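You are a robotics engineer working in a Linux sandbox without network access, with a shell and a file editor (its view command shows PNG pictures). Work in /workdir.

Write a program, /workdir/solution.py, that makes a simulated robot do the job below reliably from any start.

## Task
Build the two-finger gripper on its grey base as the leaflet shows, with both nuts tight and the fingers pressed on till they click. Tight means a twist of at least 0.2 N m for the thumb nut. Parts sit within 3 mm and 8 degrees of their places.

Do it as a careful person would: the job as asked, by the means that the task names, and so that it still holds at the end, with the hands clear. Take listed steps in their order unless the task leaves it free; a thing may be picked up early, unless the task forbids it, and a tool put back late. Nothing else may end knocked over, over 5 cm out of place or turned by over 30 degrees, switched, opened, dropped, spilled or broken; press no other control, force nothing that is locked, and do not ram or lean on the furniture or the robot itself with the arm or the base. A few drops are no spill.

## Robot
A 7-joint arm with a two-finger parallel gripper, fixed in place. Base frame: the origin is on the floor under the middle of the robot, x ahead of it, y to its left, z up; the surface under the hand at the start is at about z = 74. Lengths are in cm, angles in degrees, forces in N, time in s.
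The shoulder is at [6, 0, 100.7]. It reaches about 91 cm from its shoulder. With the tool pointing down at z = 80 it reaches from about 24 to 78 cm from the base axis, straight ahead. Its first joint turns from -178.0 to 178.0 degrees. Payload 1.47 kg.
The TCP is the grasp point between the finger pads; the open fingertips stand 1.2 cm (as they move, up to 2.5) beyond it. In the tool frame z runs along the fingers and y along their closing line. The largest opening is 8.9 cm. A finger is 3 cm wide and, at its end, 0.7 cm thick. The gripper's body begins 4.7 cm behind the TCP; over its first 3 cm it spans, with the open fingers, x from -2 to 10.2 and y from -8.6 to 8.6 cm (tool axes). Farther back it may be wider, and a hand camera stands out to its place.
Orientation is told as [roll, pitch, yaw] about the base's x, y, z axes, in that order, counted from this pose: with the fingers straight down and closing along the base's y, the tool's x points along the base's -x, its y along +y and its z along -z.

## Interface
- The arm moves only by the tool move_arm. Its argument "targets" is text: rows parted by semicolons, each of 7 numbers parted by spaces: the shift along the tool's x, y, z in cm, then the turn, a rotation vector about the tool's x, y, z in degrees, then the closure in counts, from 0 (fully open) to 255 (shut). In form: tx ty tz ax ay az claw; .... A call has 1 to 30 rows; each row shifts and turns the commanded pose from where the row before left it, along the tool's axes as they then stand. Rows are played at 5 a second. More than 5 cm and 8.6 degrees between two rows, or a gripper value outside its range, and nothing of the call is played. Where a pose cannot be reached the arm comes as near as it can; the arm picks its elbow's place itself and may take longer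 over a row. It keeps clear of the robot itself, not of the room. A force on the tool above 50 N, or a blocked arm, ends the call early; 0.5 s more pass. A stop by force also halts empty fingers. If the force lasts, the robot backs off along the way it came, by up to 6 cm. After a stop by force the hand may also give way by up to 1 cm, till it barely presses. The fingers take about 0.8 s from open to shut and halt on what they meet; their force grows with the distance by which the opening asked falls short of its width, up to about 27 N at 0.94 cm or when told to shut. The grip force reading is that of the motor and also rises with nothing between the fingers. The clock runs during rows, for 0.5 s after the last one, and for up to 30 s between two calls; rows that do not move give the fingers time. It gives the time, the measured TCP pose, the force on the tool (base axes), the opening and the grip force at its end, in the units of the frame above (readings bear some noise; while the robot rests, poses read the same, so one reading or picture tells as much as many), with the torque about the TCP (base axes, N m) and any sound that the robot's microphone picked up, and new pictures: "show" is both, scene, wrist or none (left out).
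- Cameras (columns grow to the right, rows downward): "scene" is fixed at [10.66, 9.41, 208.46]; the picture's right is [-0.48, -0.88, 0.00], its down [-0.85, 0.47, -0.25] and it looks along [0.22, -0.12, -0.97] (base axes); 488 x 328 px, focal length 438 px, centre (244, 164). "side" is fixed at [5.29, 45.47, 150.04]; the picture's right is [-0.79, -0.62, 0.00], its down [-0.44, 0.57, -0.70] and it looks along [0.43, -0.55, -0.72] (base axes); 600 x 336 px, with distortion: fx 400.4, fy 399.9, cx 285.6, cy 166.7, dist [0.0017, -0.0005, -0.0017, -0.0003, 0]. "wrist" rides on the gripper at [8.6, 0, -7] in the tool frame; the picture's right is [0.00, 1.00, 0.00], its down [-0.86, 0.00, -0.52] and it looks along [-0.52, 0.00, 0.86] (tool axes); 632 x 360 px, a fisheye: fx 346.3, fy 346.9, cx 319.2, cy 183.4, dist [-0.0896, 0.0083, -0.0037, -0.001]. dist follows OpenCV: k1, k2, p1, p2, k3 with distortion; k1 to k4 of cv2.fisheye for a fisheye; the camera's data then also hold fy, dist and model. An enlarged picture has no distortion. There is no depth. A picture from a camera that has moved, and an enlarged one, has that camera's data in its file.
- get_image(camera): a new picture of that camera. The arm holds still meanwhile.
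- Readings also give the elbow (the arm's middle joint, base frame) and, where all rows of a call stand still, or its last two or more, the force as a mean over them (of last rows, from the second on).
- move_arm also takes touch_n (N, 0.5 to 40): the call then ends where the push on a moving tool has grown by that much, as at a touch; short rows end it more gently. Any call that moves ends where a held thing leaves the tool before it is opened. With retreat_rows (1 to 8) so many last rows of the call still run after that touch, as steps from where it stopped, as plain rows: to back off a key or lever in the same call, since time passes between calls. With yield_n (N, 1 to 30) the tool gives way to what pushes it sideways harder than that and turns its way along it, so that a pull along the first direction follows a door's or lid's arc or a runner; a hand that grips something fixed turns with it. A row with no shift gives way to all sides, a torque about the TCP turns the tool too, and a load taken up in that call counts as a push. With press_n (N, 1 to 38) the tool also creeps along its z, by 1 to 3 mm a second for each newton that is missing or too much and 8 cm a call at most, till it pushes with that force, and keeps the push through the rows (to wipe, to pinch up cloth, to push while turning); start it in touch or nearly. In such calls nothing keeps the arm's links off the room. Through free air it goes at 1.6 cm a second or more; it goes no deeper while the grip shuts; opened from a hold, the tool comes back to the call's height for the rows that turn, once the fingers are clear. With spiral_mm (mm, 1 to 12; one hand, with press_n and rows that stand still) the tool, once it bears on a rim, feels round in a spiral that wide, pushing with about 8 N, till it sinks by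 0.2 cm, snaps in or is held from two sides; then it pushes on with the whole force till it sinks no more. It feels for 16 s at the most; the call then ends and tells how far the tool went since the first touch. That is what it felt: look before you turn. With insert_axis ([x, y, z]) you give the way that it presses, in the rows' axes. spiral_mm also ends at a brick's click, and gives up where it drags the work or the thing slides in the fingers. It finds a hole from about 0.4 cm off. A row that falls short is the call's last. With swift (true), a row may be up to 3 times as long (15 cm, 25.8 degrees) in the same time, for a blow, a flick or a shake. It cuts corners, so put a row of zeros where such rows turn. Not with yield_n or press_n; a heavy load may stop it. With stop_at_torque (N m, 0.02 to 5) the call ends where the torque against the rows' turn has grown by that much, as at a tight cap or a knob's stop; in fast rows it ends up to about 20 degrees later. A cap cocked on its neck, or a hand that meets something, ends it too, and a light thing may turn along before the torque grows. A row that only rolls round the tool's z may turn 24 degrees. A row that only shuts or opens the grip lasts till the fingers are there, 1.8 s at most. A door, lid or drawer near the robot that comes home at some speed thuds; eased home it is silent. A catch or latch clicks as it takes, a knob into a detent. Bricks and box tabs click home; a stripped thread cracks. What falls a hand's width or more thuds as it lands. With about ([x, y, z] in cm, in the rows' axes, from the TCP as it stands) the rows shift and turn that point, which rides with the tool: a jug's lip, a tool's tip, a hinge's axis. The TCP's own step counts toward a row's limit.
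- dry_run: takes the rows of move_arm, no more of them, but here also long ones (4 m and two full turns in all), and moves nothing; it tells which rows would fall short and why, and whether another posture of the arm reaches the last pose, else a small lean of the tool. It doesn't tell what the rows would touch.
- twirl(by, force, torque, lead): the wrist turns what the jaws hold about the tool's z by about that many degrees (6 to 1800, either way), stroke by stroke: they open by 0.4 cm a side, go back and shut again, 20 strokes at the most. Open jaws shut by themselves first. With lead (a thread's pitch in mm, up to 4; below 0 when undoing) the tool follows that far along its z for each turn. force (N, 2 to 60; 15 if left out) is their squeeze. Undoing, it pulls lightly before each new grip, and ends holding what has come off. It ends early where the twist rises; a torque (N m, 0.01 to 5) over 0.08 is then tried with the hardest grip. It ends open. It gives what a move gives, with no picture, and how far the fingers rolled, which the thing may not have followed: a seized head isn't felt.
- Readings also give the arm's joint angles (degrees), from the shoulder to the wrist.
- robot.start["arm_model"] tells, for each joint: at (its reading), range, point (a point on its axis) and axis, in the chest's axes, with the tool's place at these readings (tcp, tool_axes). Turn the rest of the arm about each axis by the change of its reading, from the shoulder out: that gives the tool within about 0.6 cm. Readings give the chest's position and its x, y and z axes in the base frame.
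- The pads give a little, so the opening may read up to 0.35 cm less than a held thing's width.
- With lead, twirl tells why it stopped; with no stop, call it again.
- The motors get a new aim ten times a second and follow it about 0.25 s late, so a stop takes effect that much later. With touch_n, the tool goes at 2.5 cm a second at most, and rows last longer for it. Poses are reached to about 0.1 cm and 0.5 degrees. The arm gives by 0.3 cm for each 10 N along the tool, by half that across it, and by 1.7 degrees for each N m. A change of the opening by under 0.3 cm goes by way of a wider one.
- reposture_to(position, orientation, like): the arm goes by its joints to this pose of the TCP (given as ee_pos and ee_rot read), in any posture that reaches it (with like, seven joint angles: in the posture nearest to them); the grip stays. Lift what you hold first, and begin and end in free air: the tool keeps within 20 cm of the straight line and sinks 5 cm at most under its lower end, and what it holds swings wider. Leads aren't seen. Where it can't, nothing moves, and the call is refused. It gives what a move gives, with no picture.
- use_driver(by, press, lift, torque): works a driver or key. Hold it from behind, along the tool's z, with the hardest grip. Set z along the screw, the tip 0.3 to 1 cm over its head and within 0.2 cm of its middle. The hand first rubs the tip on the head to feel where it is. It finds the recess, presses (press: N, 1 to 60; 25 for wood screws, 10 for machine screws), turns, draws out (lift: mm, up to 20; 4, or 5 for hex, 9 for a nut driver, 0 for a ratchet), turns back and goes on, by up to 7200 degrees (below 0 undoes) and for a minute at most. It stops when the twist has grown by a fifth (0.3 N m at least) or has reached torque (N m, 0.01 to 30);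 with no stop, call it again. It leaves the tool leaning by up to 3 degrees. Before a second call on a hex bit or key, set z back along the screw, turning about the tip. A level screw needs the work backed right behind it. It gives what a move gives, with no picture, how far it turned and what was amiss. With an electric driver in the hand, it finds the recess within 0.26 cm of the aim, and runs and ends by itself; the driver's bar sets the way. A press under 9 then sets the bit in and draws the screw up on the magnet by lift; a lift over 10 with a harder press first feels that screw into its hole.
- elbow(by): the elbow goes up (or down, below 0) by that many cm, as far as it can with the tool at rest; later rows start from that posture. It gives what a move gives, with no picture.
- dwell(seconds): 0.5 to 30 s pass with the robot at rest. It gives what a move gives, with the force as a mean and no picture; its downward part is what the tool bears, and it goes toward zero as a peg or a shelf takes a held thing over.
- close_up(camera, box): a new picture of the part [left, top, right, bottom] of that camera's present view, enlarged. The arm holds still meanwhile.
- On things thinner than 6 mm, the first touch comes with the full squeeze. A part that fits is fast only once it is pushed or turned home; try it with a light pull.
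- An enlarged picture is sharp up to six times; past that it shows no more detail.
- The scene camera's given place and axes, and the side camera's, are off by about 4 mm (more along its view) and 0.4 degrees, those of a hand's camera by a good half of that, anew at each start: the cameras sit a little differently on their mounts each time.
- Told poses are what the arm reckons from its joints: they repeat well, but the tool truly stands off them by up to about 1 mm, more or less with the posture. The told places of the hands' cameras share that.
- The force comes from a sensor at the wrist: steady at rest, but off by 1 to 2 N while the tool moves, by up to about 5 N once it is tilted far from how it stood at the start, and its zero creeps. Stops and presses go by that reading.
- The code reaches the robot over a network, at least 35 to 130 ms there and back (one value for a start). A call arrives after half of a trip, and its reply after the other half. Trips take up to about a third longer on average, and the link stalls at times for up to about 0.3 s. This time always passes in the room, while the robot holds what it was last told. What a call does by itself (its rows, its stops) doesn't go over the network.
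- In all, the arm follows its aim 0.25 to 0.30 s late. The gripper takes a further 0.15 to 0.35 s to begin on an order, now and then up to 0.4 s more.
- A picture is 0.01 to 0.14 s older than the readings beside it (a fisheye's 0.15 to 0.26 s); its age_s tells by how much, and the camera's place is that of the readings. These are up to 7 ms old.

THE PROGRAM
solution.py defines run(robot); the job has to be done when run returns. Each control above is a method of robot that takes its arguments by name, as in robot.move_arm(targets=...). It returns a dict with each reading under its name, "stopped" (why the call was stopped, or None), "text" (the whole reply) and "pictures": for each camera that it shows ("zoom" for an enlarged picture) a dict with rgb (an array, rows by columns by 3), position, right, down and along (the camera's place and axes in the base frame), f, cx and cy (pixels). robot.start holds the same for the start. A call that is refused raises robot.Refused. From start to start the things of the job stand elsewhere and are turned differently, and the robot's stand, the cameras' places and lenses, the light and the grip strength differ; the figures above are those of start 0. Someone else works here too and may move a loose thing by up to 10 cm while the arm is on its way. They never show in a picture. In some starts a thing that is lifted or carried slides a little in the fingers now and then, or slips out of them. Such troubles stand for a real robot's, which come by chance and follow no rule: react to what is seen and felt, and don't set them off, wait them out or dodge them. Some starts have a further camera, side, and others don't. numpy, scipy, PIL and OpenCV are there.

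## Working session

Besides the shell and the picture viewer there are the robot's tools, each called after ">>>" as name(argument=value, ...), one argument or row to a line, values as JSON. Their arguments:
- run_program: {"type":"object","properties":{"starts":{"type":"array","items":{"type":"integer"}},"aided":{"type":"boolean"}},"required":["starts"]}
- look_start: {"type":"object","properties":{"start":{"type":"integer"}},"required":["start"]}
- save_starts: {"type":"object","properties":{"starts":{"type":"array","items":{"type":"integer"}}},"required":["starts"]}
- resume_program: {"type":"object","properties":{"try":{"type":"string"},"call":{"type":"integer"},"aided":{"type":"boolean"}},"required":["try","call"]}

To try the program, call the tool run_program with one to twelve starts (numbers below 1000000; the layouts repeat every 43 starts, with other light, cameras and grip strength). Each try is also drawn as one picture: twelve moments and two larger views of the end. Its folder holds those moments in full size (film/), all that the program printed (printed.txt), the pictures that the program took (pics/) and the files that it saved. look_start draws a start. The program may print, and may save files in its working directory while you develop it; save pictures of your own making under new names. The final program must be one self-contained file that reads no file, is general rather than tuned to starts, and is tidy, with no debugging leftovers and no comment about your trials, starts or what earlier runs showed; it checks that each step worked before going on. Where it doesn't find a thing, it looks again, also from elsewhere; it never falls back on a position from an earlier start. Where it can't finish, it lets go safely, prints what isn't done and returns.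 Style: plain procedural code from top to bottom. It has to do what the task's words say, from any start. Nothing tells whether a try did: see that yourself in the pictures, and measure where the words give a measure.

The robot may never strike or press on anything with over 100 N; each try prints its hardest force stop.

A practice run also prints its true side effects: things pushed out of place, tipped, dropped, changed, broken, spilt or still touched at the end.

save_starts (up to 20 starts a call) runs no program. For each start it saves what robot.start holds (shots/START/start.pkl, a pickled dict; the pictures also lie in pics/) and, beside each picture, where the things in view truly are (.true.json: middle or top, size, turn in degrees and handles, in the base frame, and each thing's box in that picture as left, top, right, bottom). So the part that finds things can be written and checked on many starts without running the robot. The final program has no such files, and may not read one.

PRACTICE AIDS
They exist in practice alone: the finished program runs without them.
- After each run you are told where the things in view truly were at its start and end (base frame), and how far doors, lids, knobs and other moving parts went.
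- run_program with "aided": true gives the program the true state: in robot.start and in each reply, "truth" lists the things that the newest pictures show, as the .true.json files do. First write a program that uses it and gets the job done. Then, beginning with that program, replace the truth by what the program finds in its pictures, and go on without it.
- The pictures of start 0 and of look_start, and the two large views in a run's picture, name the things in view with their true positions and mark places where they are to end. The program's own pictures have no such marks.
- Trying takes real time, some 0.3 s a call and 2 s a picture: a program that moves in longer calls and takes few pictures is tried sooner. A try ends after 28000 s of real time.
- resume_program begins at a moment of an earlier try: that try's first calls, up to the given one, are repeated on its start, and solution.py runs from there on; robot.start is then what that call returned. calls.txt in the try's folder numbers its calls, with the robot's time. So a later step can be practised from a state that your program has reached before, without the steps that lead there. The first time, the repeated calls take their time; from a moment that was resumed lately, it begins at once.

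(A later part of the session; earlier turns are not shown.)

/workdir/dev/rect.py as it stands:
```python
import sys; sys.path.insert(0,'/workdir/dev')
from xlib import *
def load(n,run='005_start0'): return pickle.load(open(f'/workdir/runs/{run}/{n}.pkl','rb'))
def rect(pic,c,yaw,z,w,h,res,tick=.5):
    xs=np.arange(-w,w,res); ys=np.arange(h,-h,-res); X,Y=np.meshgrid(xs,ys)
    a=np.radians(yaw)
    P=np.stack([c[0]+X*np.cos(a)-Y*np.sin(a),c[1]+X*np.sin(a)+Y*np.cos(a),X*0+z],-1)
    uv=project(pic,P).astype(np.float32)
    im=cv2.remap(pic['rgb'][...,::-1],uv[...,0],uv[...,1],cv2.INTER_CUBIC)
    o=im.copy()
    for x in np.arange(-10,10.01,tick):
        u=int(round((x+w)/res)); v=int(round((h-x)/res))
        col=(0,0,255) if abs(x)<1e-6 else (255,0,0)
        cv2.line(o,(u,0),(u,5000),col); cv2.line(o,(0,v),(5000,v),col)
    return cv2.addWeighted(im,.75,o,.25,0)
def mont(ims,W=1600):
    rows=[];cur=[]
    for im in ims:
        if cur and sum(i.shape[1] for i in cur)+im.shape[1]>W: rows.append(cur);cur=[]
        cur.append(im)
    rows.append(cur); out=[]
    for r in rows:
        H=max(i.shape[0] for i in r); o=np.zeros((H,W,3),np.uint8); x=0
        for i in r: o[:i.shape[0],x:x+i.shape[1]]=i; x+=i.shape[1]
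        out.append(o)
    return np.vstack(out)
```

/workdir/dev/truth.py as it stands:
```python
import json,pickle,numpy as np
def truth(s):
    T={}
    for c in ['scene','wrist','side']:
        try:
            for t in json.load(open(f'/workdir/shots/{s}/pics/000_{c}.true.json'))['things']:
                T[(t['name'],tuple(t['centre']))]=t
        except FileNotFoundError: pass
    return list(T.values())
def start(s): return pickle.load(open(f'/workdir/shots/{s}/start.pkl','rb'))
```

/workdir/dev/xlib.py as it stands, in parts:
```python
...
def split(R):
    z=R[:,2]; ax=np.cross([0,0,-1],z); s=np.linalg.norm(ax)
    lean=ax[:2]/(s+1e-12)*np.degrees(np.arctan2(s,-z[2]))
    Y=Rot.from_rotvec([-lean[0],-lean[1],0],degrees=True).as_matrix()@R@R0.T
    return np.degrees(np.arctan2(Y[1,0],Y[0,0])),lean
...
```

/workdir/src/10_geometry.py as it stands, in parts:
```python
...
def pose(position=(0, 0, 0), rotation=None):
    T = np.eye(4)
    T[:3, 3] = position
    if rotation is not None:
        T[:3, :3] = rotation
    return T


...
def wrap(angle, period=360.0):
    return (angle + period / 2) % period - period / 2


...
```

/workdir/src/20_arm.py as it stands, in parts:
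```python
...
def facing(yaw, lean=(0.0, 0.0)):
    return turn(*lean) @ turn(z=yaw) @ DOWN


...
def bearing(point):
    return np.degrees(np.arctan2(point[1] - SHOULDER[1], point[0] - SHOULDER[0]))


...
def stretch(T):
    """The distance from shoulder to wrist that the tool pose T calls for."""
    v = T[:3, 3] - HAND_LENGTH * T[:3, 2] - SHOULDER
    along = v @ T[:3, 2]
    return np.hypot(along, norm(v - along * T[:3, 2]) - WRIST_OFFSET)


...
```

View /workdir/start0/pics/000_scene.png

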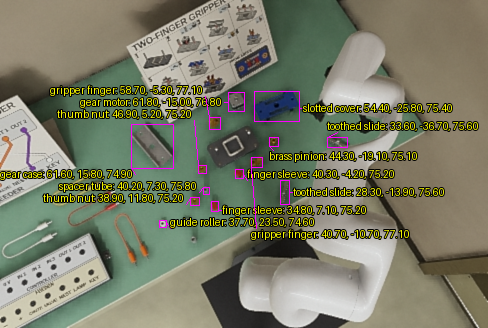

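View /workdir/start0/pics/000_side.png

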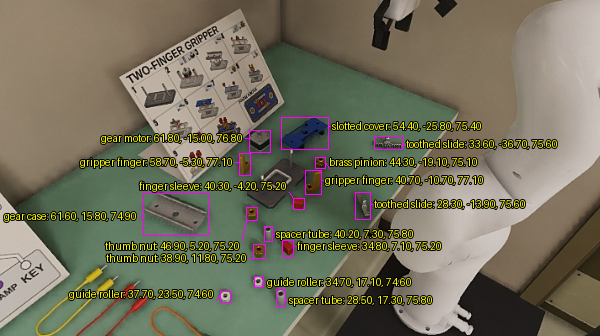

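```bash
cd /workdir/dev; cat xlib.py; python -c "
from truth import *
for t in truth(0): print(t)
import pickle
b=pickle.load(open('bundle.pkl','rb')); print(type(b)); 
D=b[0] if not isinstance(b,dict) else b['D']
print({k:round(v,3) for k,v in D.items()})
"
```

```text
import numpy as np, cv2, pickle
from scipy.spatial.transform import Rotation as Rot
R0=np.diag([-1.,1,-1])
S={}
def rot_of(rpy): return Rot.from_euler('xyz',rpy,degrees=True).as_matrix()@R0
def rpy_of(R): return Rot.from_matrix(R@R0.T).as_euler('xyz',degrees=True)
def init(robot):
    S['robot']=robot; S['claw']=0; note(robot.start); S['cp']=S['p'].copy(); S['cR']=S['R'].copy()
def note(r):
    if 'ee_pos' in r:
        S['p']=np.array(r['ee_pos']); S['R']=rot_of(r['ee_rot']); S['r']=r
    return r
def rows_to(p0,R0_,p,R,claw,step=4.5,ang=8.0):
    rv=Rot.from_matrix(R0_.T@R).as_rotvec(degrees=True)
    n=int(max(1,np.ceil(np.linalg.norm(p-p0)/step),np.ceil(np.linalg.norm(rv)/ang)))
    out=[];Rc=R0_
    for i in range(n):
        out.append(list(Rc.T@(p-p0)/n)+list(rv/n)+[claw])
        Rc=Rc@Rot.from_rotvec(rv/n,degrees=True).as_matrix()
    return out
def txt(rows): return '; '.join(' '.join('%.4f'%v for v in r[:6])+' %d'%r[6] for r in rows)
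def play(rows,**kw):
    for i in range(0,len(rows),30):
        r=note(S['robot'].move_arm(targets=txt(rows[i:i+30]),**kw))
    return r
def go(p,R=None,claw=None,step=4.5,settle=3,**kw):
    if claw is not None: S['claw']=claw
    if R is None: R=S['cR']
    rows=rows_to(S['cp'],S['cR'],np.array(p,float),R,S['claw'],step)
    r=play(rows+[[0]*6+[S['claw']]]*settle,**kw)
    S['cp']=np.array(p,float); S['cR']=R
    if r['stopped']: print('STOP',r['stopped']); S['cp']=S['p'].copy(); S['cR']=S['R'].copy()
    return r
def brief(r): return r['text'].replace('\n',' | ')
def project(pic,P):
    P=np.asarray(P,float)-pic['position']
    x,y,z=P@pic['right'],P@pic['down'],P@pic['along']
    if pic.get('model')=='fisheye':
        r=np.hypot(x,y)+1e-9; t=np.arctan2(r,z); k=pic['dist']
        d=t*(1+k[0]*t**2+k[1]*t**4+k[2]*t**6+k[3]*t**8)/r
        return np.stack([pic['f']*x*d+pic['cx'],pic['fy']*y*d+pic['cy']],-1)
    return np.stack([pic['f']*x/z+pic['cx'],pic.get('fy',pic['f'])*y/z+pic['cy']],-1)
def keep(pic,name):
    cv2.imwrite(name+'.png',pic['rgb'][...,::-1])
    pickle.dump(dict(pic,p=S['p'],R=S['R']),open(name+'.pkl','wb'))
def wrist(name=None):
    pic=S['robot'].get_image(camera='wrist')['pictures']['wrist']
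    S['w']=pic
    if name: keep(pic,name)
    return pic
def zoom(P,k,name=None):
    u,v=project(S['w'],P); w,h=316/k,min(179,316/k); u=np.clip(u,w,632-w); v=np.clip(v,h,360-h)
    box=[int(max(0,u-w)),int(max(0,v-h)),int(min(632,u+w)),int(min(360,v+h))]
    r=S['robot'].close_up(camera='wrist',box=box)
    pic=r['pictures']['zoom']
    if name: keep(pic,name)
    return pic
CAM=np.array([8.6,0,-7.]); AL=np.array([-.518,0,.855])
def look(P,d,rpy):
    R=rot_of(rpy)
    return np.array(P)-R@(CAM+AL*d),R

def wrap(a,m=360): return (a+m/2)%m-m/2
def orient(yaw,lean=(0,0)):
    return Rot.from_rotvec([lean[0],lean[1],0],degrees=True).as_matrix()@rot_of([0,0,yaw])
def split(R):
    z=R[:,2]; ax=np.cross([0,0,-1],z); s=np.linalg.norm(ax)
    lean=ax[:2]/(s+1e-12)*np.degrees(np.arctan2(s,-z[2]))
    Y=Rot.from_rotvec([-lean[0],-lean[1],0],degrees=True).as_matrix()@R@R0.T
    return np.degrees(np.arctan2(Y[1,0],Y[0,0])),lean
def azim(p,R):
    w=p-24.7*R[:,2]
    return np.degrees(np.arctan2(w[1],w[0]-6))
def roll7(p,R): return wrap(azim(p,R)+180-split(R)[0])
def goto(p,R=None,claw=None,step=4.5,settle=3,**kw):
    if claw is not None: S['claw']=claw
    if R is None: R=S['cR']
    p=np.array(p,float); p0,Ra=S['cp'],S['cR']
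    y0,l0=split(Ra); y1,l1=split(R)
    q0=roll7(p0,Ra); q0+=360*round((S['r']['joint angles'][6]-q0)/360)
    dy=azim(p,R)-azim(p0,Ra)-(roll7(p,R)-q0)
    n=int(max(1,np.ceil(np.linalg.norm(p-p0)/step),np.ceil((abs(dy)+np.linalg.norm(l1-l0))/8.2)))
    rows=[];Rc=Ra
    for i in range(1,n+1):
        Rn=orient(y0+dy*i/n,l0+(l1-l0)*i/n)
        rows.append(list(Rc.T@(p-p0)/n)+list(Rot.from_matrix(Rc.T@Rn).as_rotvec(degrees=True))+[S['claw']]); Rc=Rn
    r=play(rows+[[0]*6+[S['claw']]]*settle,**kw)
    S['cp']=p; S['cR']=R
    if r['stopped'] or np.linalg.norm(S['p']-p)>.5: print('STOP',r['stopped'],p,brief(r)); S['cp']=S['p'].copy(); S['cR']=S['R'].copy()
    return r
def view(P,d,yaw,pitch=0):
    R=rot_of([0,0,yaw])@Rot.from_rotvec([0,pitch,0],degrees=True).as_matrix()
    return np.array(P)-R@(CAM+AL*d),R
WC=dict(f=346.3,fy=346.9,cx=319.2,cy=183.4)
def zoomc(k,name=None):
    w=316/k
    pic=S['robot'].close_up(camera='wrist',box=[int(319-w),int(183-w),int(319+w),int(183+w)])['pictures']['zoom']
    if name: keep(pic,name)
    return pic
{'name': 'gear motor', 'centre': [61.8, -15.0, 76.8], 'size': [4.2, 4.2, 5.5], 'yaw': -93.0, 'tilt': 0, 'foot_top_z': [74.0, 79.5], 'box': [249, 130, 270, 152]}
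{'name': 'gear case', 'centre': [61.6, 15.8, 74.9], 'size': [14.0, 5.7, 1.8], 'yaw': 13.0, 'tilt': 0, 'foot_top_z': [74.0, 75.8], 'box': [143, 193, 208, 235]}
{'name': 'brass pinion', 'centre': [44.3, -19.1, 75.1], 'size': [2.8, 2.8, 2.3], 'yaw': -131.0, 'tilt': 0, 'foot_top_z': [74.0, 76.3], 'box': [315, 157, 325, 168]}
{'name': 'slotted cover', 'centre': [54.4, -25.8, 75.4], 'size': [14.0, 5.7, 0.4], 'yaw': -96.0, 'tilt': 0, 'foot_top_z': [75.2, 75.6], 'box': [281, 117, 328, 149]}
{'name': 'spacer tube', 'centre': [28.5, 17.3, 75.8], 'size': [1.6, 1.6, 3.7], 'yaw': 135.0, 'tilt': 0, 'foot_top_z': [74.0, 77.7], 'box': [276, 289, 285, 306]}
{'name': 'guide roller', 'centre': [37.7, 23.5, 74.6], 'size': [1.8, 1.8, 1.2], 'yaw': 5.0, 'tilt': 0, 'foot_top_z': [74.0, 75.2], 'box': [220, 291, 230, 302]}
{'name': 'toothed slide', 'centre': [33.6, -36.7, 75.6], 'size': [7.4, 1.4, 3.2], 'yaw': -146.0, 'tilt': 0, 'foot_top_z': [74.0, 77.2], 'box': [374, 136, 402, 149]}
{'name': 'finger sleeve', 'centre': [40.3, -4.2, 75.2], 'size': [1.5, 2.3, 2.4], 'yaw': -68.0, 'tilt': 0, 'foot_top_z': [74.0, 76.4], 'box': [293, 198, 304, 209]}
{'name': 'spacer tube', 'centre': [40.2, 7.3, 75.8], 'size': [1.6, 1.6, 3.7], 'yaw': -48.0, 'tilt': 0, 'foot_top_z': [74.0, 77.7], 'box': [264, 226, 272, 241]}
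{'name': 'guide roller', 'centre': [34.7, 17.1, 74.6], 'size': [1.8, 1.8, 1.2], 'yaw': 66.0, 'tilt': 0, 'foot_top_z': [74.0, 75.2], 'box': [254, 276, 263, 287]}
{'name': 'toothed slide', 'centre': [28.3, -13.9, 75.6], 'size': [7.4, 1.4, 3.2], 'yaw': -42.0, 'tilt': 0, 'foot_top_z': [74.0, 77.2], 'box': [355, 192, 370, 219]}
{'name': 'finger sleeve', 'centre': [34.8, 7.1, 75.2], 'size': [1.5, 2.3, 2.4], 'yaw': -102.0, 'tilt': 0, 'foot_top_z': [74.0, 76.4], 'box': [282, 240, 293, 256]}
{'name': 'thumb nut', 'centre': [46.9, 5.2, 75.2], 'size': [2.6, 2.6, 2.4], 'yaw': 7.0, 'tilt': 0, 'foot_top_z': [74.0, 76.4], 'box': [246, 207, 257, 220]}
{'name': 'gripper finger', 'centre': [40.7, -10.7, 77.1], 'size': [1.9, 3.5, 6.2], 'yaw': -28.0, 'tilt': 0, 'foot_top_z': [74.0, 80.2], 'box': [305, 170, 321, 194]}
{'name': 'thumb nut', 'centre': [38.9, 11.8, 75.2], 'size': [2.6, 2.6, 2.4], 'yaw': -31.0, 'tilt': 0, 'foot_top_z': [74.0, 76.4], 'box': [253, 244, 265, 258]}
{'name': 'gripper finger', 'centre': [58.7, -5.3, 77.1], 'size': [1.9, 3.5, 6.2], 'yaw': -157.0, 'tilt': 0, 'foot_top_z': [74.0, 80.2], 'box': [239, 153, 250, 175]}
<class 'tuple'>
{'b_w': np.float64(15.569), 'b_h': np.float64(8.363), 'b_cut': np.float64(0.786), 'b_z': np.float64(0.981), 'b_bev': np.float64(0.009), 'f_out': np.float64(5.203), 'f_cut': np.float64(0.39), 'f_in': np.float64(4.302), 'f_incut': np.float64(0.208), 'f_z': np.float64(1.687), 'f_bev': np.float64(0.002), 'st_r': np.float64(0.395), 'st_z': np.float64(8.04), 'st_x': np.float64(5.607), 'st_bev': np.float64(0.064), 'sc_x': np.float64(6.428), 'sc_y': np.float64(3.006), 'sc_r': np.float64(0.464), 'm_w': np.float64(4.222), 'm_cut': np.float64(0.404), 'm_z1': np.float64(0.639), 'm_z2': np.float64(2.753), 'm_z3': np.float64(3.552), 'm_bev': np.float64(0.063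), 'm_core': np.float64(4.218), 'm_corecut': np.float64(0.539), 'm_br': np.float64(0.606), 'm_bz': np.float64(4.011), 'm_sq': np.float64(0.81), 'm_sz': np.float64(5.476), 'm_sbev': np.float64(0.106), 'm_rx': np.float64(1.555), 'm_ro': np.float64(0.234), 'm_ri': np.float64(0.136), 'c_x': np.float64(5.608), 'v_x': np.float64(5.61), 'c_l': np.float64(14.061), 'c_w': np.float64(5.654), 'c_wall': np.float64(0.342), 'c_floor': np.float64(0.508), 'c_z': np.float64(1.788), 'c_r0': np.float64(0.785), 'c_r1': np.float64(0.413), 'v_l': np.float64(14.001), 'v_w': np.float64(5.72), 'v_cut': np.float64(0.211), 'v_sl': np.float64(6.599), 'v_s0': np.float64(1.39), 'v_s1': np.float64(2.468), 'v_r0': np.float64(0.886), 'v_r1': np.float64(0.425), 'v_bev': np.float64(-0.004), 's_r': np.float64(0.803), 's_z': np.float64(3.705), 's_ri': np.float64(0.43), 's_hb': np.float64(0.104), 's_bev': np.float64(0.051), 'r_r': np.float64(0.934), 'r_z': np.float64(1.183), 'r_ri': np.float64(0.428), 'r_hb': np.float64(0.106), 'r_bev': np.float64(0.049), 'p_root': np.float64(0.946), 'p_r1': np.float64(1.156), 'p_w0': np.float64(0.154), 'p_w1': np.float64(0.149), 'p_tip': np.float64(1.403), 'p_wt': np.float64(0.053), 'p_z': np.float64(1.141), 'p_hr': np.float64(0.85), 'p_hz': np.float64(2.286), 'p_bev': np.float64(0.1), 'p_sq': np.float64(0.846), 'l_back': np.float64(0.73), 'l_root': np.float64(-0.232), 'l_tip': np.float64(-0.681), 'l_wr': np.float64(0.222), 'l_wt': np.float64(0.06), 'l_z': np.float64(1.112), 'l_px': np.float64(-0.548), 'l_sw': np.float64(1.586), 'l_sf': np.float64(-0.175), 'l_sz': np.float64(1.782), 'l_tb': np.float64(0.601), 'l_tf': np.float64(0.404), 'l_ty0': np.float64(-0.156), 'l_ty1': np.float64(0.655), 'l_top': np.float64(3.198), 'l_bev': np.float64(0.105), 'g_w': np.float64(0.956), 'g_y1':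 np.float64(1.716), 'g_ym': np.float64(0.048), 'g_y0': np.float64(-1.769), 'g_bw': np.float64(0.402), 'g_by': np.float64(-0.16), 'g_z': np.float64(1.616), 'g_top': np.float64(6.199), 'g_bev': np.float64(0.122), 'g_tb': np.float64(0.641), 'g_tf': np.float64(0.412), 'g_ty0': np.float64(0.542), 'g_ty1': np.float64(1.403), 'n_r': np.float64(1.3), 'n_rv': np.float64(1.221), 'n_z1': np.float64(1.196), 'n_z': np.float64(2.398), 'n_rb': np.float64(0.881), 'n_ri': np.float64(0.43), 'n_hb': np.float64(0.065), 'e_w': np.float64(1.505), 'e_h': np.float64(2.307), 'e_cut': np.float64(0.15), 'e_z': np.float64(2.388), 'e_bev': np.float64(0.151)}
```

```bash
cd /workdir/dev; python -c "
from rect import *
ims=[]
for n in ['base0','motor0','case0','cover0','tube0','roller0','pinion0','slide0','finger0','nut0','sleeve0','slide2']:
    p=load(n,'006_start3'); ims.append(cv2.resize(p['rgb'][...,::-1],(400,400),interpolation=cv2.INTER_AREA))
cv2.imwrite('/tmp/a.png',mont(ims))
ims=[]
for n in ['g0','g80','g160','g200','g255','s120']:
    p=load(n,'006_start3'); print(n,p['rgb'].shape,p['f'],p.get('width')); ims.append(p['rgb'][...,::-1])
cv2.imwrite('/tmp/b.png',mont(ims,1900))
"
```

```text
g0 (632, 632, 3) 475.0 8.88
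g80 (632, 632, 3) 475.0 6.07
g160 (632, 632, 3) 475.0 3.27
g200 (632, 632, 3) 475.0 1.88
g255 (632, 632, 3) 475.0 0.0
s120 (332, 600, 3) 1743.3 4.69
```

View /tmp/a.png

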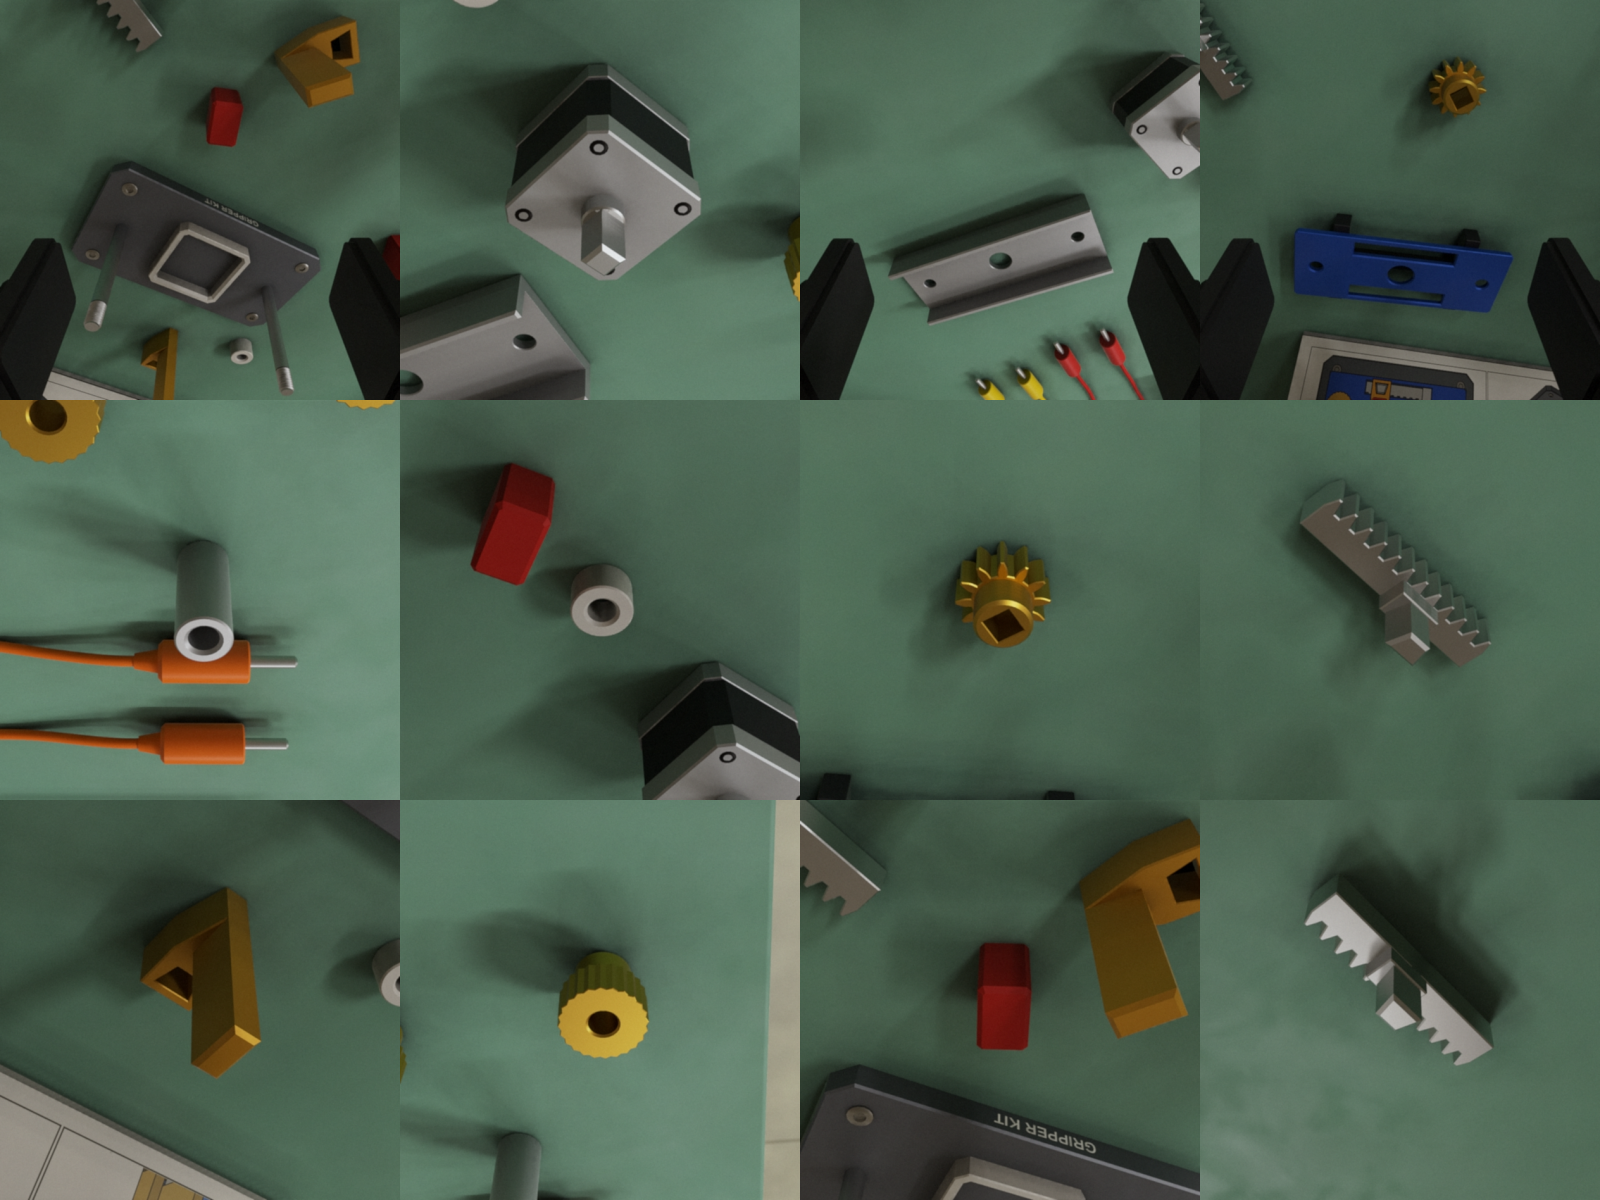

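View /tmp/b.png

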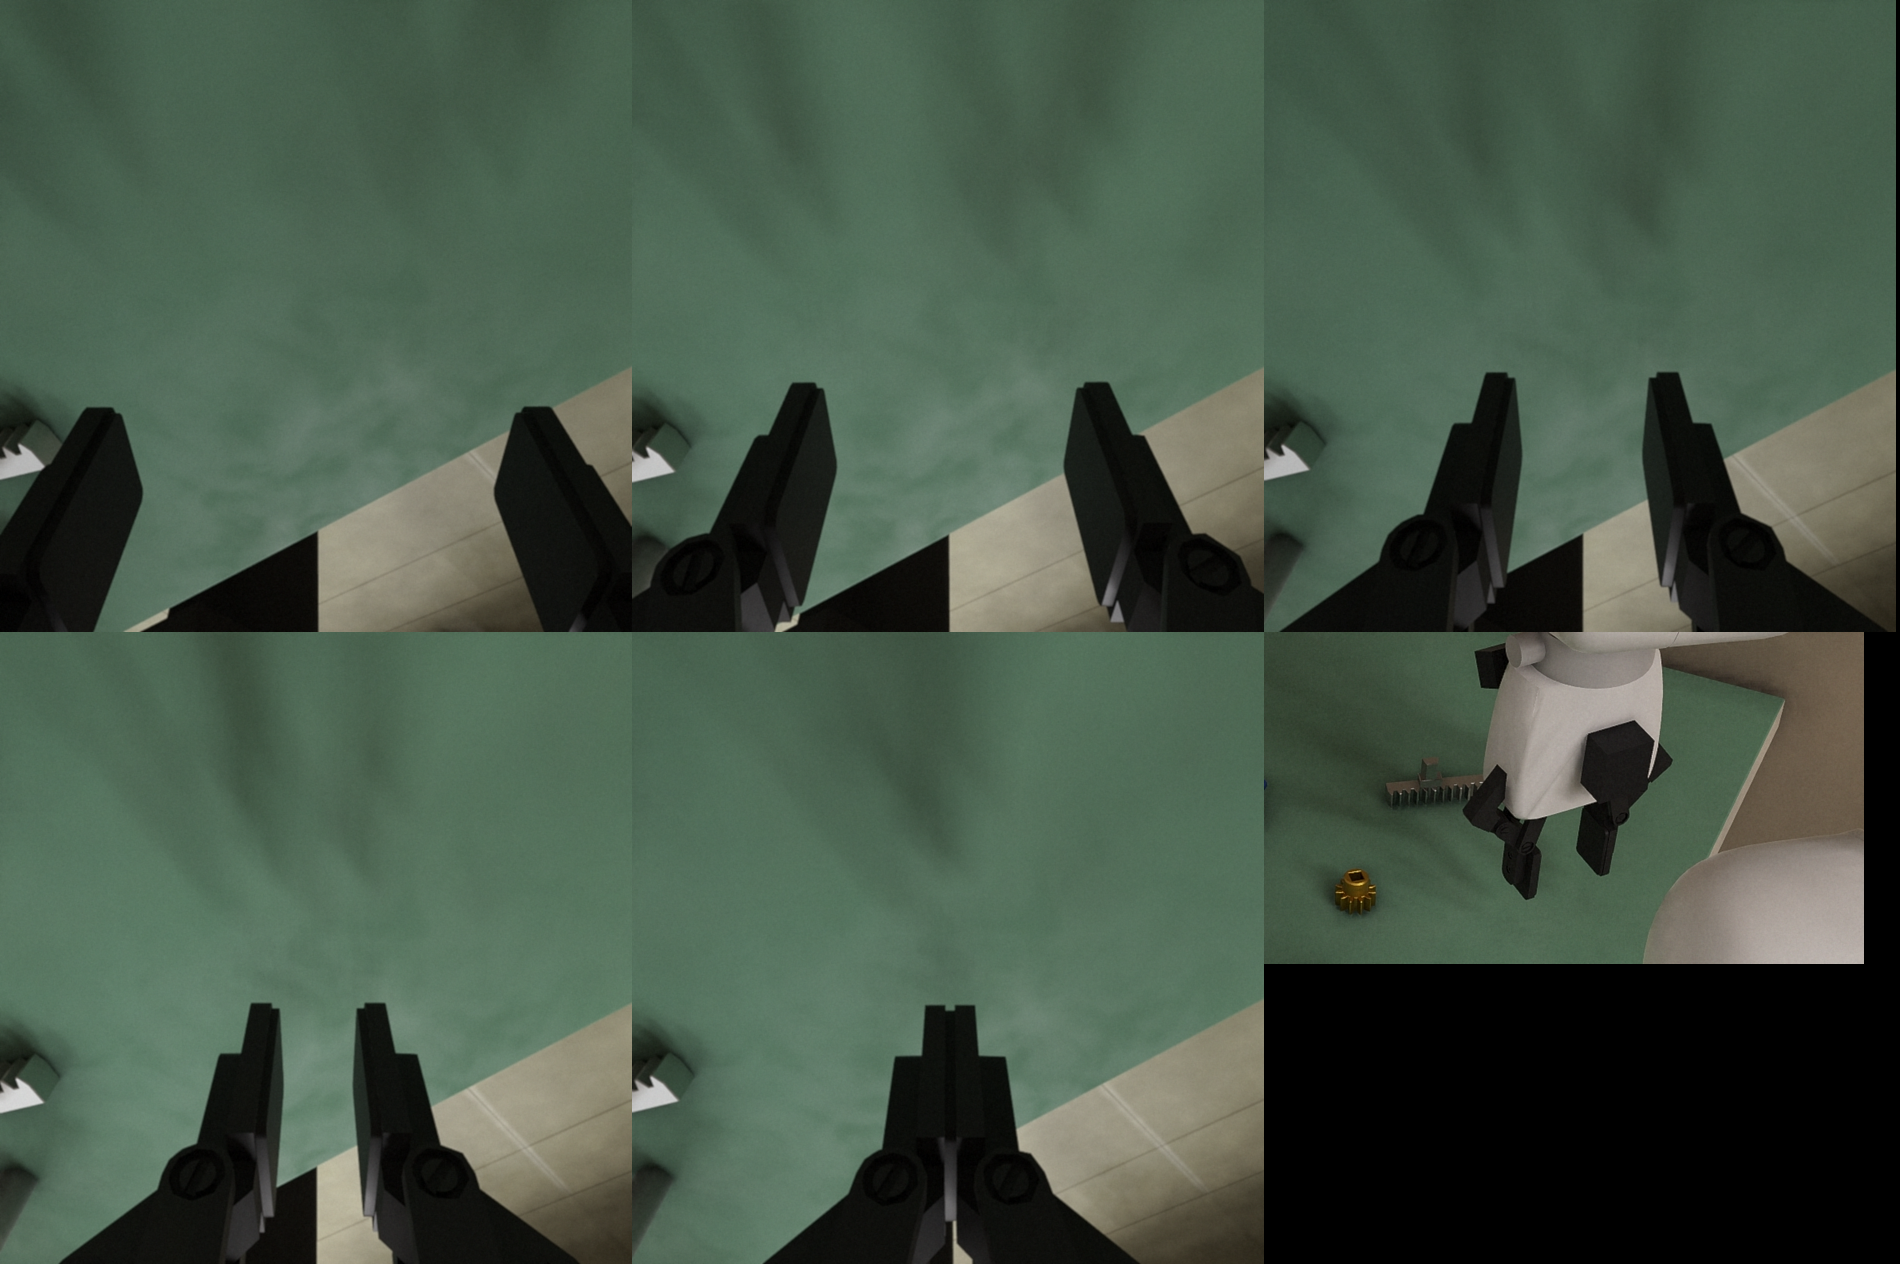

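```bash
cd /workdir/dev; cat > reach.py <<'E'
from truth import *
for f in ['00_head','05_const','10_geometry','20_arm']: exec(open(f'/workdir/src/{f}.py').read())
for s in range(20):
    ts=truth(s); out=[]
    for t in ts:
        x,y,z=t['centre']; r=np.hypot(x-6,y); b=bearing((x,y))
        if r>69 or r<29:
            n=t['name'].split()[-1]
            need=0
            for l in range(0,60):
                T=pose((x,y,77),facing(0,l*np.array([np.sin(np.radians(b)),-np.cos(np.radians(b))])))
                if stretch(T)<64.4: need=l;break
            out.append(f"{n} r{r:.0f} b{b:.0f} rel{wrap(t['yaw']-b,180):.0f} lean{need}")
    print(s,len(ts),' | '.join(out))
E
python reach.py; python - <<'E'
import sys; sys.path.insert(0,'/workdir/dev')
from truth import *
s=start(0); print(s.keys()); print(s['arm_model'])
E
```

```text
0 16 tube r28 b38 rel-83 lean0 | slide r26 b-32 rel-10 lean0
1 16 
2 16 motor r80 b53 rel78 lean19 | case r72 b69 rel-38 lean1 | cover r76 b34 rel-73 lean10 | finger r69 b14 rel31 lean0 | nut r70 b63 rel12 lean0
3 16 nut r28 b34 rel20 lean0
4 16 cover r73 b24 rel77 lean4
5 16 cover r72 b14 rel-31 lean1
6 16 cover r71 b32 rel-87 lean0 | roller r70 b44 rel-21 lean0 | tube r74 b63 rel77 lean5 | roller r77 b70 rel55 lean13
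7 16 
8 16 motor r72 b48 rel81 lean0 | case r69 b60 rel19 lean0 | tube r71 b43 rel-52 lean0 | nut r79 b70 rel20 lean19
9 16 case r75 b45 rel67 lean8 | cover r75 b19 rel-73 lean8 | roller r70 b64 rel-15 lean0 | finger r80 b29 rel70 lean20 | finger r70 b28 rel-48 lean0
10 16 pinion r82 b21 rel-83 lean26 | cover r74 b16 rel-64 lean6 | finger r74 b32 rel51 lean6
11 16 case r70 b57 rel-55 lean0 | cover r72 b30 rel-54 lean0 | nut r75 b68 rel-43 lean7 | finger r74 b47 rel-77 lean5
12 16 
13 16 motor r69 b42 rel27 lean0 | cover r75 b20 rel-35 lean7
14 16 
15 16 cover r73 b24 rel-61 lean3 | roller r69 b64 rel-40 lean0
16 16 case r72 b60 rel79 lean1 | cover r72 b28 rel-75 lean1 | roller r76 b69 rel77 lean9 | slide r71 b41 rel-17 lean0
17 16 case r75 b66 rel-5 lean8 | cover r71 b27 rel-46 lean0 | slide r70 b46 rel-81 lean0 | nut r73 b59 rel-89 lean3
18 16 
19 16 case r72 b68 rel-41 lean1 | pinion r28 b47 rel14 lean0
dict_keys(['stopped', 'text', 't', 'ee_pos', 'ee_rot', 'wrist_force', 'ft_torque', 'width', 'grip_force', 'joint angles', 'elbow', 'chest position', 'chest axes', 'pictures', 'arm_model'])
{'at': [-32.12, -11.63, -10.62, 107.24, -2.11, 84.22, 137.66], 'range': [[-175.0, 175.0], [-116.0, 118.0], [-175.0, 175.0], [-3.0, 181.0], [-175.0, 175.0], [-95.0, 178.0], [-175.0, 175.0]], 'point': [[6.0, 0.0, 0.0], [6.0, 0.0, 0.0], [1.0, 3.14, 28.7], [4.76, -0.37, 29.74], [30.35, -24.04, 33.98], [30.35, -24.04, 33.98], [35.97, -29.15, 24.28]], 'axis': [[0.0, 0.0, 1.0], [0.5316, 0.847, 0.0], [-0.1707, 0.1072, 0.9795], [0.6754, 0.7365, 0.0372], [0.7358, -0.6696, -0.101], [0.6731, 0.7395, 0.0006], [0.0001, 0.0007, -1.0]], 'slides': [False, False, False, False, False, False, False], 'tcp': [35.97, -29.14, 9.3], 'tool_axes': [[-1.0, -0.0005, -0.0001], [-0.0005, 1.0, 0.0007], [0.0001, 0.0007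, -1.0]]}
```

```bash
cd /workdir; cat > src/10_geometry.py <<'E'
# ---------------------------------------------------------------- poses

def pose(position=(0, 0, 0), rotation=None):
    T = np.eye(4)
    T[:3, 3] = position
    if rotation is not None:
        T[:3, :3] = rotation
    return T


def turn(x=0.0, y=0.0, z=0.0):
    return Rotation.from_rotvec([x, y, z], degrees=True).as_matrix()


def flat(x, y, z, yaw=0.0):
    return pose((x, y, z), turn(z=yaw))


def raised(T, by):
    return pose((0, 0, by)) @ T


def apply(T, points):
    return np.asarray(points, float) @ T[:3, :3].T + T[:3, 3]


def wrap(angle, period=360.0):
    return (angle + period / 2) % period - period / 2


def yaw_of(T):
    return np.degrees(np.arctan2(T[1, 0] - T[0, 1], T[0, 0] + T[1, 1]))


def tilt_of(T):
    return np.degrees(np.arccos(np.clip(T[2, 2], -1, 1)))


def rotvec(R):
    return Rotation.from_matrix(R[:3, :3]).as_rotvec(degrees=True)


def nudge(T, step, pivot):
    """T shifted by step[:3] and turned by step[3:] (degrees) about the point pivot."""
    R = turn(*step[3:])
    return pose(pivot + step[:3] - R @ pivot, R) @ T


def grid(xs, ys):
    return np.array([(x, y) for x in xs for y in ys], float)


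# ---------------------------------------------------------------- meshes

def circle(r, x=0.0, y=0.0, n=28):
    a = np.arange(n) * 2 * np.pi / n
    r = r / np.cos(np.pi / n)
    return np.c_[x + r * np.cos(a), y + r * np.sin(a)]


def oblong(w, h, cut=0.0, x=0.0, y=0.0):
    quarter = [(w / 2, h / 2 - cut), (w / 2 - cut, h / 2)] if cut else [(w / 2, h / 2)]
    half = quarter + [(-a, b) for a, b in quarter[::-1]]
    return np.array(half + [(-a, -b) for a, b in half]) + (x, y)


def mirrored(right, x=0.0):
    return np.array(list(right) + [(-a, b) for a, b in right[::-1]]) + (x, 0)


def inset(outline, by):
    along = np.roll(outline, -1, 0) - outline
    after = along[:, ::-1] * (-1, 1) / norm(along, axis=1)[:, None]
    before = np.roll(after, 1, 0)
    return outline + by * (after + before) / (1 + (after * before).sum(1))[:, None]


def prism(outline, z0, z1, bevel=0.0, holes=(), hole_bevel=0.0):
    """Faces (each a list of loops) of an upright prism whose upper edges are bevelled."""
    faces, bottom, top = [], [], []
    for loop, cut in [(outline, bevel)] + [(h[::-1], hole_bevel) for h in holes]:
        levels = [(z0, 0), (z1 - cut, 0), (z1, cut)] if cut else [(z0, 0), (z1, 0)]
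        rings = [np.c_[inset(loop, by), np.full(len(loop), z)] for z, by in levels]
        for a, b in zip(rings, rings[1:]):
            faces += [[np.array([a[i - 1], a[i], b[i], b[i - 1]])] for i in range(len(loop))]
        bottom.append(rings[0][::-1])
        top.append(rings[-1])
    return faces + [bottom, top]


def mesh(spacing, *solids):
    """Face data for hiding, a box round each solid, and edge points with their two faces' normals."""
    normals, corners, starts, ends, owner, boxes, edges = [], [], [], [], [], [], {}
    for number, solid in enumerate(solids):
        first = len(starts)
        for loops in solid:
            n = np.cross(loops[0], np.roll(loops[0], -1, 0)).sum(0)
            n = n / norm(n)
            for loop in loops:
                for a, b in zip(loop, np.roll(loop, -1, 0)):
                    starts.append(a)
                    ends.append(b)
                    owner.append(len(normals))
                    edges.setdefault((number, *sorted([tuple(a), tuple(b)])), []).append(n)
            normals.append(n)
            corners.append(loops[0][0])
        boxes.append((np.min(starts[first:], 0), np.max(starts[first:], 0)))
    samples = []
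    for (_, a, b), (n1, n2) in edges.items():
        a, b = np.array(a), np.array(b)
        length = norm(b - a)
        count = max(1, int(length / spacing))
        for t in (np.arange(count) + 0.5) / count:
            samples.append([*(a + t * (b - a)), *((b - a) / length), *n1, *n2, length / count / spacing])
    s = np.array(samples)
    low, high = np.min(starts, 0), np.max(starts, 0)
    return dict(normals=np.array(normals), corners=np.array(corners), starts=np.array(starts),
                ends=np.array(ends), owner=np.array(owner), boxes=boxes, low=low, high=high,
                middle=(low + high) / 2, radius=norm(high - low) / 2, templates={},
                points=s[:, :3], along=s[:, 3:6], n1=s[:, 6:9], n2=s[:, 9:12], share=s[:, 12])


def hidden(points, eye, shape, T):
    """Which of the points the shape at pose T hides from the eye."""
    inverse = inv(T)
    eye = apply(inverse, eye)
    rays = apply(inverse, points) - eye
    with np.errstate(divide="ignore", invalid="ignore"):
        t = np.sort([(shape["low"] - eye) / rays, (shape["high"] - eye) / rays], 0)
    near = np.flatnonzero((t[0].max(1) < t[1].min(1)) & (t[0].max(1) < 1) & (t[1].min(1) > 0))
    result = np.zeros(len(points), bool)
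    height = ((shape["corners"] - eye) * shape["normals"]).sum(1)
    front = height < 0
    if not len(near) or not front.any():
        return result
    rays = rays[near]
    axes = np.linalg.svd((shape["middle"] - eye)[None])[2]
    use = front[shape["owner"]]
    p, a, b = [((v @ axes[1:].T) / (v @ axes[0])[:, None]).astype(np.float32)
               for v in (rays, shape["starts"][use] - eye, shape["ends"][use] - eye)]
    slope = (b[:, 0] - a[:, 0]) / (b[:, 1] - a[:, 1] + 1e-12)
    cross = ((a[:, 1] > p[:, 1:]) != (b[:, 1] > p[:, 1:])) & (p[:, :1] < a[:, 0] + (p[:, 1:] - a[:, 1]) * slope)
    first = np.flatnonzero(np.diff(shape["owner"][use], prepend=-1))
    inside = np.logical_xor.reduceat(cross, first, axis=1)
    behind = rays @ shape["normals"][front].T < height[front] - 0.01
    result[near] = (inside & behind).any(1)
    return result


E
cat > src/15_models.py <<'E'
# ---------------------------------------------------------------- the kit

def make_shapes():
    """The things' shapes, each standing on its own origin."""
    sides, quarters = (-1, 1), grid((-1, 1), (-1, 1))
    stud_holes = [circle(0.425, STUD * s) for s in sides]
    tooth = np.array([0.946 - 0.154j, 1.156 - 0.149j, 1.403 - 0.053j])
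    gear = (np.exp(1j * np.pi / 6 * np.arange(12))[:, None] * np.r_[tooth, tooth[::-1].conj()]).ravel()
    rack = [((k + 0.5) * np.pi / 5 + x, y) for k in range(6)
            for x, y in ((-0.222, -0.232), (-0.06, -0.68), (0.06, -0.68), (0.222, -0.232))]
    return dict(
        base=mesh(0.2, prism(oblong(15.58, 8.38, 0.79), 0, 1.0, 0, [circle(0.46, *q * (6.42, 3.0)) for q in quarters]),
                  prism(oblong(5.2, 5.2, 0.39), 1.0, 1.7, 0, [oblong(4.3, 4.3, 0.2)]),
                  *[prism(circle(0.397, STUD * s, 0, 20), 1.0, 8.04, 0.065) for s in sides]),
        spacer=mesh(0.1, prism(circle(0.8), 0, 3.7, 0.05, [circle(0.43)], 0.1)),
        motor=mesh(0.1, prism(oblong(4.22, 4.22, 0.4), 0, 0.64), prism(oblong(4.21, 4.21, 0.54), 0.64, 2.75),
                   prism(oblong(4.22, 4.22, 0.4), 2.75, 3.55, 0.06),
                   *[prism(circle(0.234, *q * 1.555, 16), 3.55, 3.552, 0, [circle(0.136, *q * 1.555, 12)])
                     for q in quarters],
                   prism(circle(0.6), 3.55, 4.0), prism(oblong(0.8, 0.8), 4.0, 5.49, 0.1)),
        case=mesh(0.2, prism(oblong(14.04, 4.98), 0, 0.5, 0, [circle(0.785)] + stud_holes),
                  *[prism(oblong(14.04, 0.34, 0, 0, 2.66 * s), 0, 1.79) for s in sides]),
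        roller=mesh(0.1, prism(circle(0.93), 0, 1.19, 0.05, [circle(0.43)], 0.1)),
        pinion=mesh(0.1, prism(np.c_[gear.real, gear.imag], 0, 1.14),
                    prism(circle(0.85), 1.14, 2.29, 0.1, [oblong(0.846, 0.846)])),
        slide=mesh(0.1, prism(mirrored(rack + [(rack[-1][0], 0.73)]), 0, 1.11),
                   prism(mirrored([(0.795, -0.175), (0.795, 0.73)], POST), 1.11, 1.78),
                   prism(mirrored([(0.404, -0.156), (0.6, 0.655)], POST), 1.78, 3.2, 0.105)),
        cover=mesh(0.2, prism(oblong(14.0, 5.71, 0.2), 0, 0.4, 0,
                              [circle(0.886)] + stud_holes + [oblong(6.6, 1.08, 0, 0, 1.93 * s) for s in sides])),
        nut=mesh(0.1, prism(circle(0.88), 0, 1.2), prism(circle(1.26), 1.2, 2.4, 0, [circle(0.43)], 0.065)),
        finger=mesh(0.1, prism(mirrored([(0.4, -1.77), (0.955, 0.05), (0.955, 1.716)]), 0, 1.61, 0,
                               [mirrored([(0.412, 0.542), (0.641, 1.403)])]),
                    prism(mirrored([(0.4, -1.77), (0.4, -0.16)]), 1.61, 6.2, 0.12)),
        sleeve=mesh(0.1, prism(oblong(1.5, 2.3, 0.15), 0, 2.39, 0.15)),
        leaflet=mesh(0.5, prism(oblong(42, 30, 0, 0, 15), -0.3, 0)))


E
cat > src/05_const.py <<'E'
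DOWN = np.diag([-1.0, 1.0, -1.0])
SHOULDER = np.array([6.0, 0.0, 100.7])
HAND_LENGTH, WRIST_OFFSET = 24.7, 7.6
PIXEL_SHIFT = -0.5
STUD, POST = 5.6, -0.548

state = {}


E
python - <<'E'
import sys; sys.path.insert(0,'/workdir/dev')
from truth import *
s=start(0); p=s['pictures']['wrist']; print({k:(v if k!='rgb' else v.shape) for k,v in p.items()})
from rect import load
for n in ['g0','motor0','base0']:
    p=load(n,'006_start3'); print({k:(v if k!='rgb' else v.shape) for k,v in p.items()})
for k in range(20):
    s=start(k); p=s['pictures']['wrist']; print(k,p['rgb'].shape,round(p['f'],1),p['cx'],p['cy'],p.get('dist'),s['ee_pos'],s['ee_rot'], list(s['pictures']))
E
```

```text
{'position': array([ 27.41, -29.21, 116.95]), 'right': array([ 0.0011,  1.    , -0.0011]), 'down': array([ 8.564e-01, -4.000e-04,  5.163e-01]), 'along': array([ 0.5163, -0.0015, -0.8564]), 'f': 346.3, 'cx': 319.2, 'cy': 183.4, 'fy': 346.9, 'dist': array([-0.0896,  0.0083, -0.0037, -0.001 ]), 'model': 'fisheye', 'age_s': 0.217, 'rgb': (360, 632, 3)}
{'position': array([ 38.72, -43.48,  86.92]), 'right': array([-0.6443, -0.7647,  0.0015]), 'down': array([-0.6506,  0.5492,  0.5245]), 'along': array([-0.4019,  0.337 , -0.8514]), 'f': 475.0, 'cx': 317.5, 'cy': 314.3, 'age_s': 0.186, 'rgb': (632, 632, 3), 'tool': array([[ 7.64892275e-01, -6.44110998e-01, -7.79931083e-03,
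         3.20600000e+01],
       [-6.44099104e-01, -7.64930046e-01,  4.28592014e-03,
        -3.79600000e+01],
       [-8.72653550e-03,  1.74526191e-03, -9.99960400e-01,
         8.00300000e+01],
       [ 0.00000000e+00,  0.00000000e+00,  0.00000000e+00,
         1.00000000e+00]]), 'width': 8.88}
{'position': array([35.56, -0.62, 91.99]), 'right': array([-8.786e-01,  4.776e-01,  2.000e-04]), 'down': array([0.4093, 0.7526, 0.5158]), 'along': array([ 0.2462,  0.4533, -0.8567]), 'f': 1084.8, 'cx': 318.3, 'cy': 132.6, 'age_s': 0.19, 'rgb': (632, 632, 3), 'tool': array([[-4.77158034e-01, -8.78817113e-01, -8.32798719e-04,
         3.95800000e+01],
       [-8.78815774e-01,  4.77158760e-01, -1.53382444e-03,
         6.87000000e+00],
       [ 1.74532837e-03,  0.00000000e+00, -9.99998477e-01,
         8.50200000e+01],
       [ 0.00000000e+00,  0.00000000e+00,  0.00000000e+00,
         1.00000000e+00]]), 'width': 8.84}
{'position': array([ 34.39, -20.24,  92.02]), 'right': array([-0.5034,  0.8641, -0.0016]), 'down': array([0.7428, 0.4337, 0.5101]), 'along': array([ 0.4415,  0.2556, -0.8601]), 'f': 545.1, 'cx': 318.9, 'cy': 270.7, 'age_s': 0.185, 'rgb': (632, 632, 3), 'tool': array([[-8.64241893e-01, -5.03032344e-01, -6.66417827e-03,
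         4.16700000e+01],
       [-5.03000793e-01,  8.64265824e-01, -5.89805806e-03,
        -1.59700000e+01],
       [ 8.72653550e-03, -1.74526191e-03, -9.99960400e-01,
         8.49600000e+01],
       [ 0.00000000e+00,  0.00000000e+00,  0.00000000e+00,
         1.00000000e+00]]), 'width': 8.84}
0 (360, 632, 3) 346.3 319.2 183.4 [-0.0896  0.0083 -0.0037 -0.001 ] [35.97, -29.15, 109.99] [0.0, 0.0, 0.1] ['scene', 'wrist', 'side']
1 (360, 632, 3) 346.3 319.2 183.4 [-0.0896  0.0083 -0.0037 -0.001 ] [26.58, 32.7, 110.61] [0.0, 0.0, 0.0] ['scene', 'wrist', 'side']
2 (360, 632, 3) 346.3 319.2 183.4 [-0.0896  0.0083 -0.0037 -0.001 ] [5.43, 46.0, 110.19] [0.0, 0.0, 0.0] ['scene', 'wrist', 'side']
3 (360, 632, 3) 346.3 319.2 183.4 [-0.0896  0.0083 -0.0037 -0.001 ] [18.65, -32.92, 103.09] [0.0, -0.1, 0.1] ['scene', 'wrist', 'side']
4 (360, 632, 3) 346.3 319.2 183.4 [-0.0896  0.0083 -0.0037 -0.001 ] [34.77, 31.49, 111.87] [0.0, 0.0, 0.0] ['scene', 'wrist', 'side']
5 (360, 632, 3) 346.3 319.2 183.4 [-0.0896  0.0083 -0.0037 -0.001 ] [25.18, 33.54, 111.11] [0.0, 0.0, 0.1] ['scene', 'wrist', 'side']
6 (360, 632, 3) 346.3 319.2 183.4 [-0.0896  0.0083 -0.0037 -0.001 ] [27.72, 37.17, 102.3] [0.0, 0.0, 0.0] ['scene', 'wrist', 'side']
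7 (360, 632, 3) 346.3 319.2 183.4 [-0.0896  0.0083 -0.0037 -0.001 ] [38.88, 25.1, 108.78] [0.0, 0.0, 0.0] ['scene', 'wrist', 'side']
8 (360, 632, 3) 346.3 319.2 183.4 [-0.0896  0.0083 -0.0037 -0.001 ] [41.8, -2.32, 109.21] [0.0, 0.0, 0.0] ['scene', 'wrist', 'side']
9 (360, 632, 3) 346.3 319.2 183.4 [-0.0896  0.0083 -0.0037 -0.001 ] [40.45, 29.34, 109.4] [0.0, 0.0, 0.0] ['scene', 'wrist', 'side']
10 (360, 632, 3) 346.3 319.2 183.4 [-0.0896  0.0083 -0.0037 -0.001 ] [37.83, 10.16, 108.39] [0.1, 0.0, 0.0] ['scene', 'wrist', 'side']
11 (360, 632, 3) 346.3 319.2 183.4 [-0.0896  0.0083 -0.0037 -0.001 ] [14.29, 36.16, 110.0] [-0.1, 0.0, 0.0] ['scene', 'wrist', 'side']
12 (360, 632, 3) 346.3 319.2 183.4 [-0.0896  0.0083 -0.0037 -0.001 ] [41.71, 20.02, 106.31] [0.0, 0.0, 0.0] ['scene', 'wrist', 'side']
13 (360, 632, 3) 346.3 319.2 183.4 [-0.0896  0.0083 -0.0037 -0.001 ] [21.03, 43.97, 107.35] [0.0, 0.0, 0.0] ['scene', 'wrist', 'side']
14 (360, 632, 3) 346.3 319.2 183.4 [-0.0896  0.0083 -0.0037 -0.001 ] [23.1, 42.26, 107.43] [0.2, -0.1, -0.2] ['scene', 'wrist', 'side']
15 (360, 632, 3) 346.3 319.2 183.4 [-0.0896  0.0083 -0.0037 -0.001 ] [26.31, 40.25, 108.54] [0.0, 0.1, -0.1] ['scene', 'wrist', 'side']
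16 (360, 632, 3) 346.3 319.2 183.4 [-0.0896  0.0083 -0.0037 -0.001 ] [22.92, 41.73, 112.03] [0.1, 0.0, 0.0] ['scene', 'wrist', 'side']
17 (360, 632, 3) 346.3 319.2 183.4 [-0.0896  0.0083 -0.0037 -0.001 ] [7.81, 49.03, 106.18] [0.0, 0.0, 0.0] ['scene', 'wrist', 'side']
18 (360, 632, 3) 346.3 319.2 183.4 [-0.0896  0.0083 -0.0037 -0.001 ] [39.18, 0.63, 109.61] [0.0, 0.0, 0.0] ['scene', 'wrist', 'side']
19 (360, 632, 3) 346.3 319.2 183.4 [-0.0896  0.0083 -0.0037 -0.001 ] [17.28, 36.45, 111.16] [-0.1, 0.0, 0.1] ['scene', 'wrist', 'side']
```

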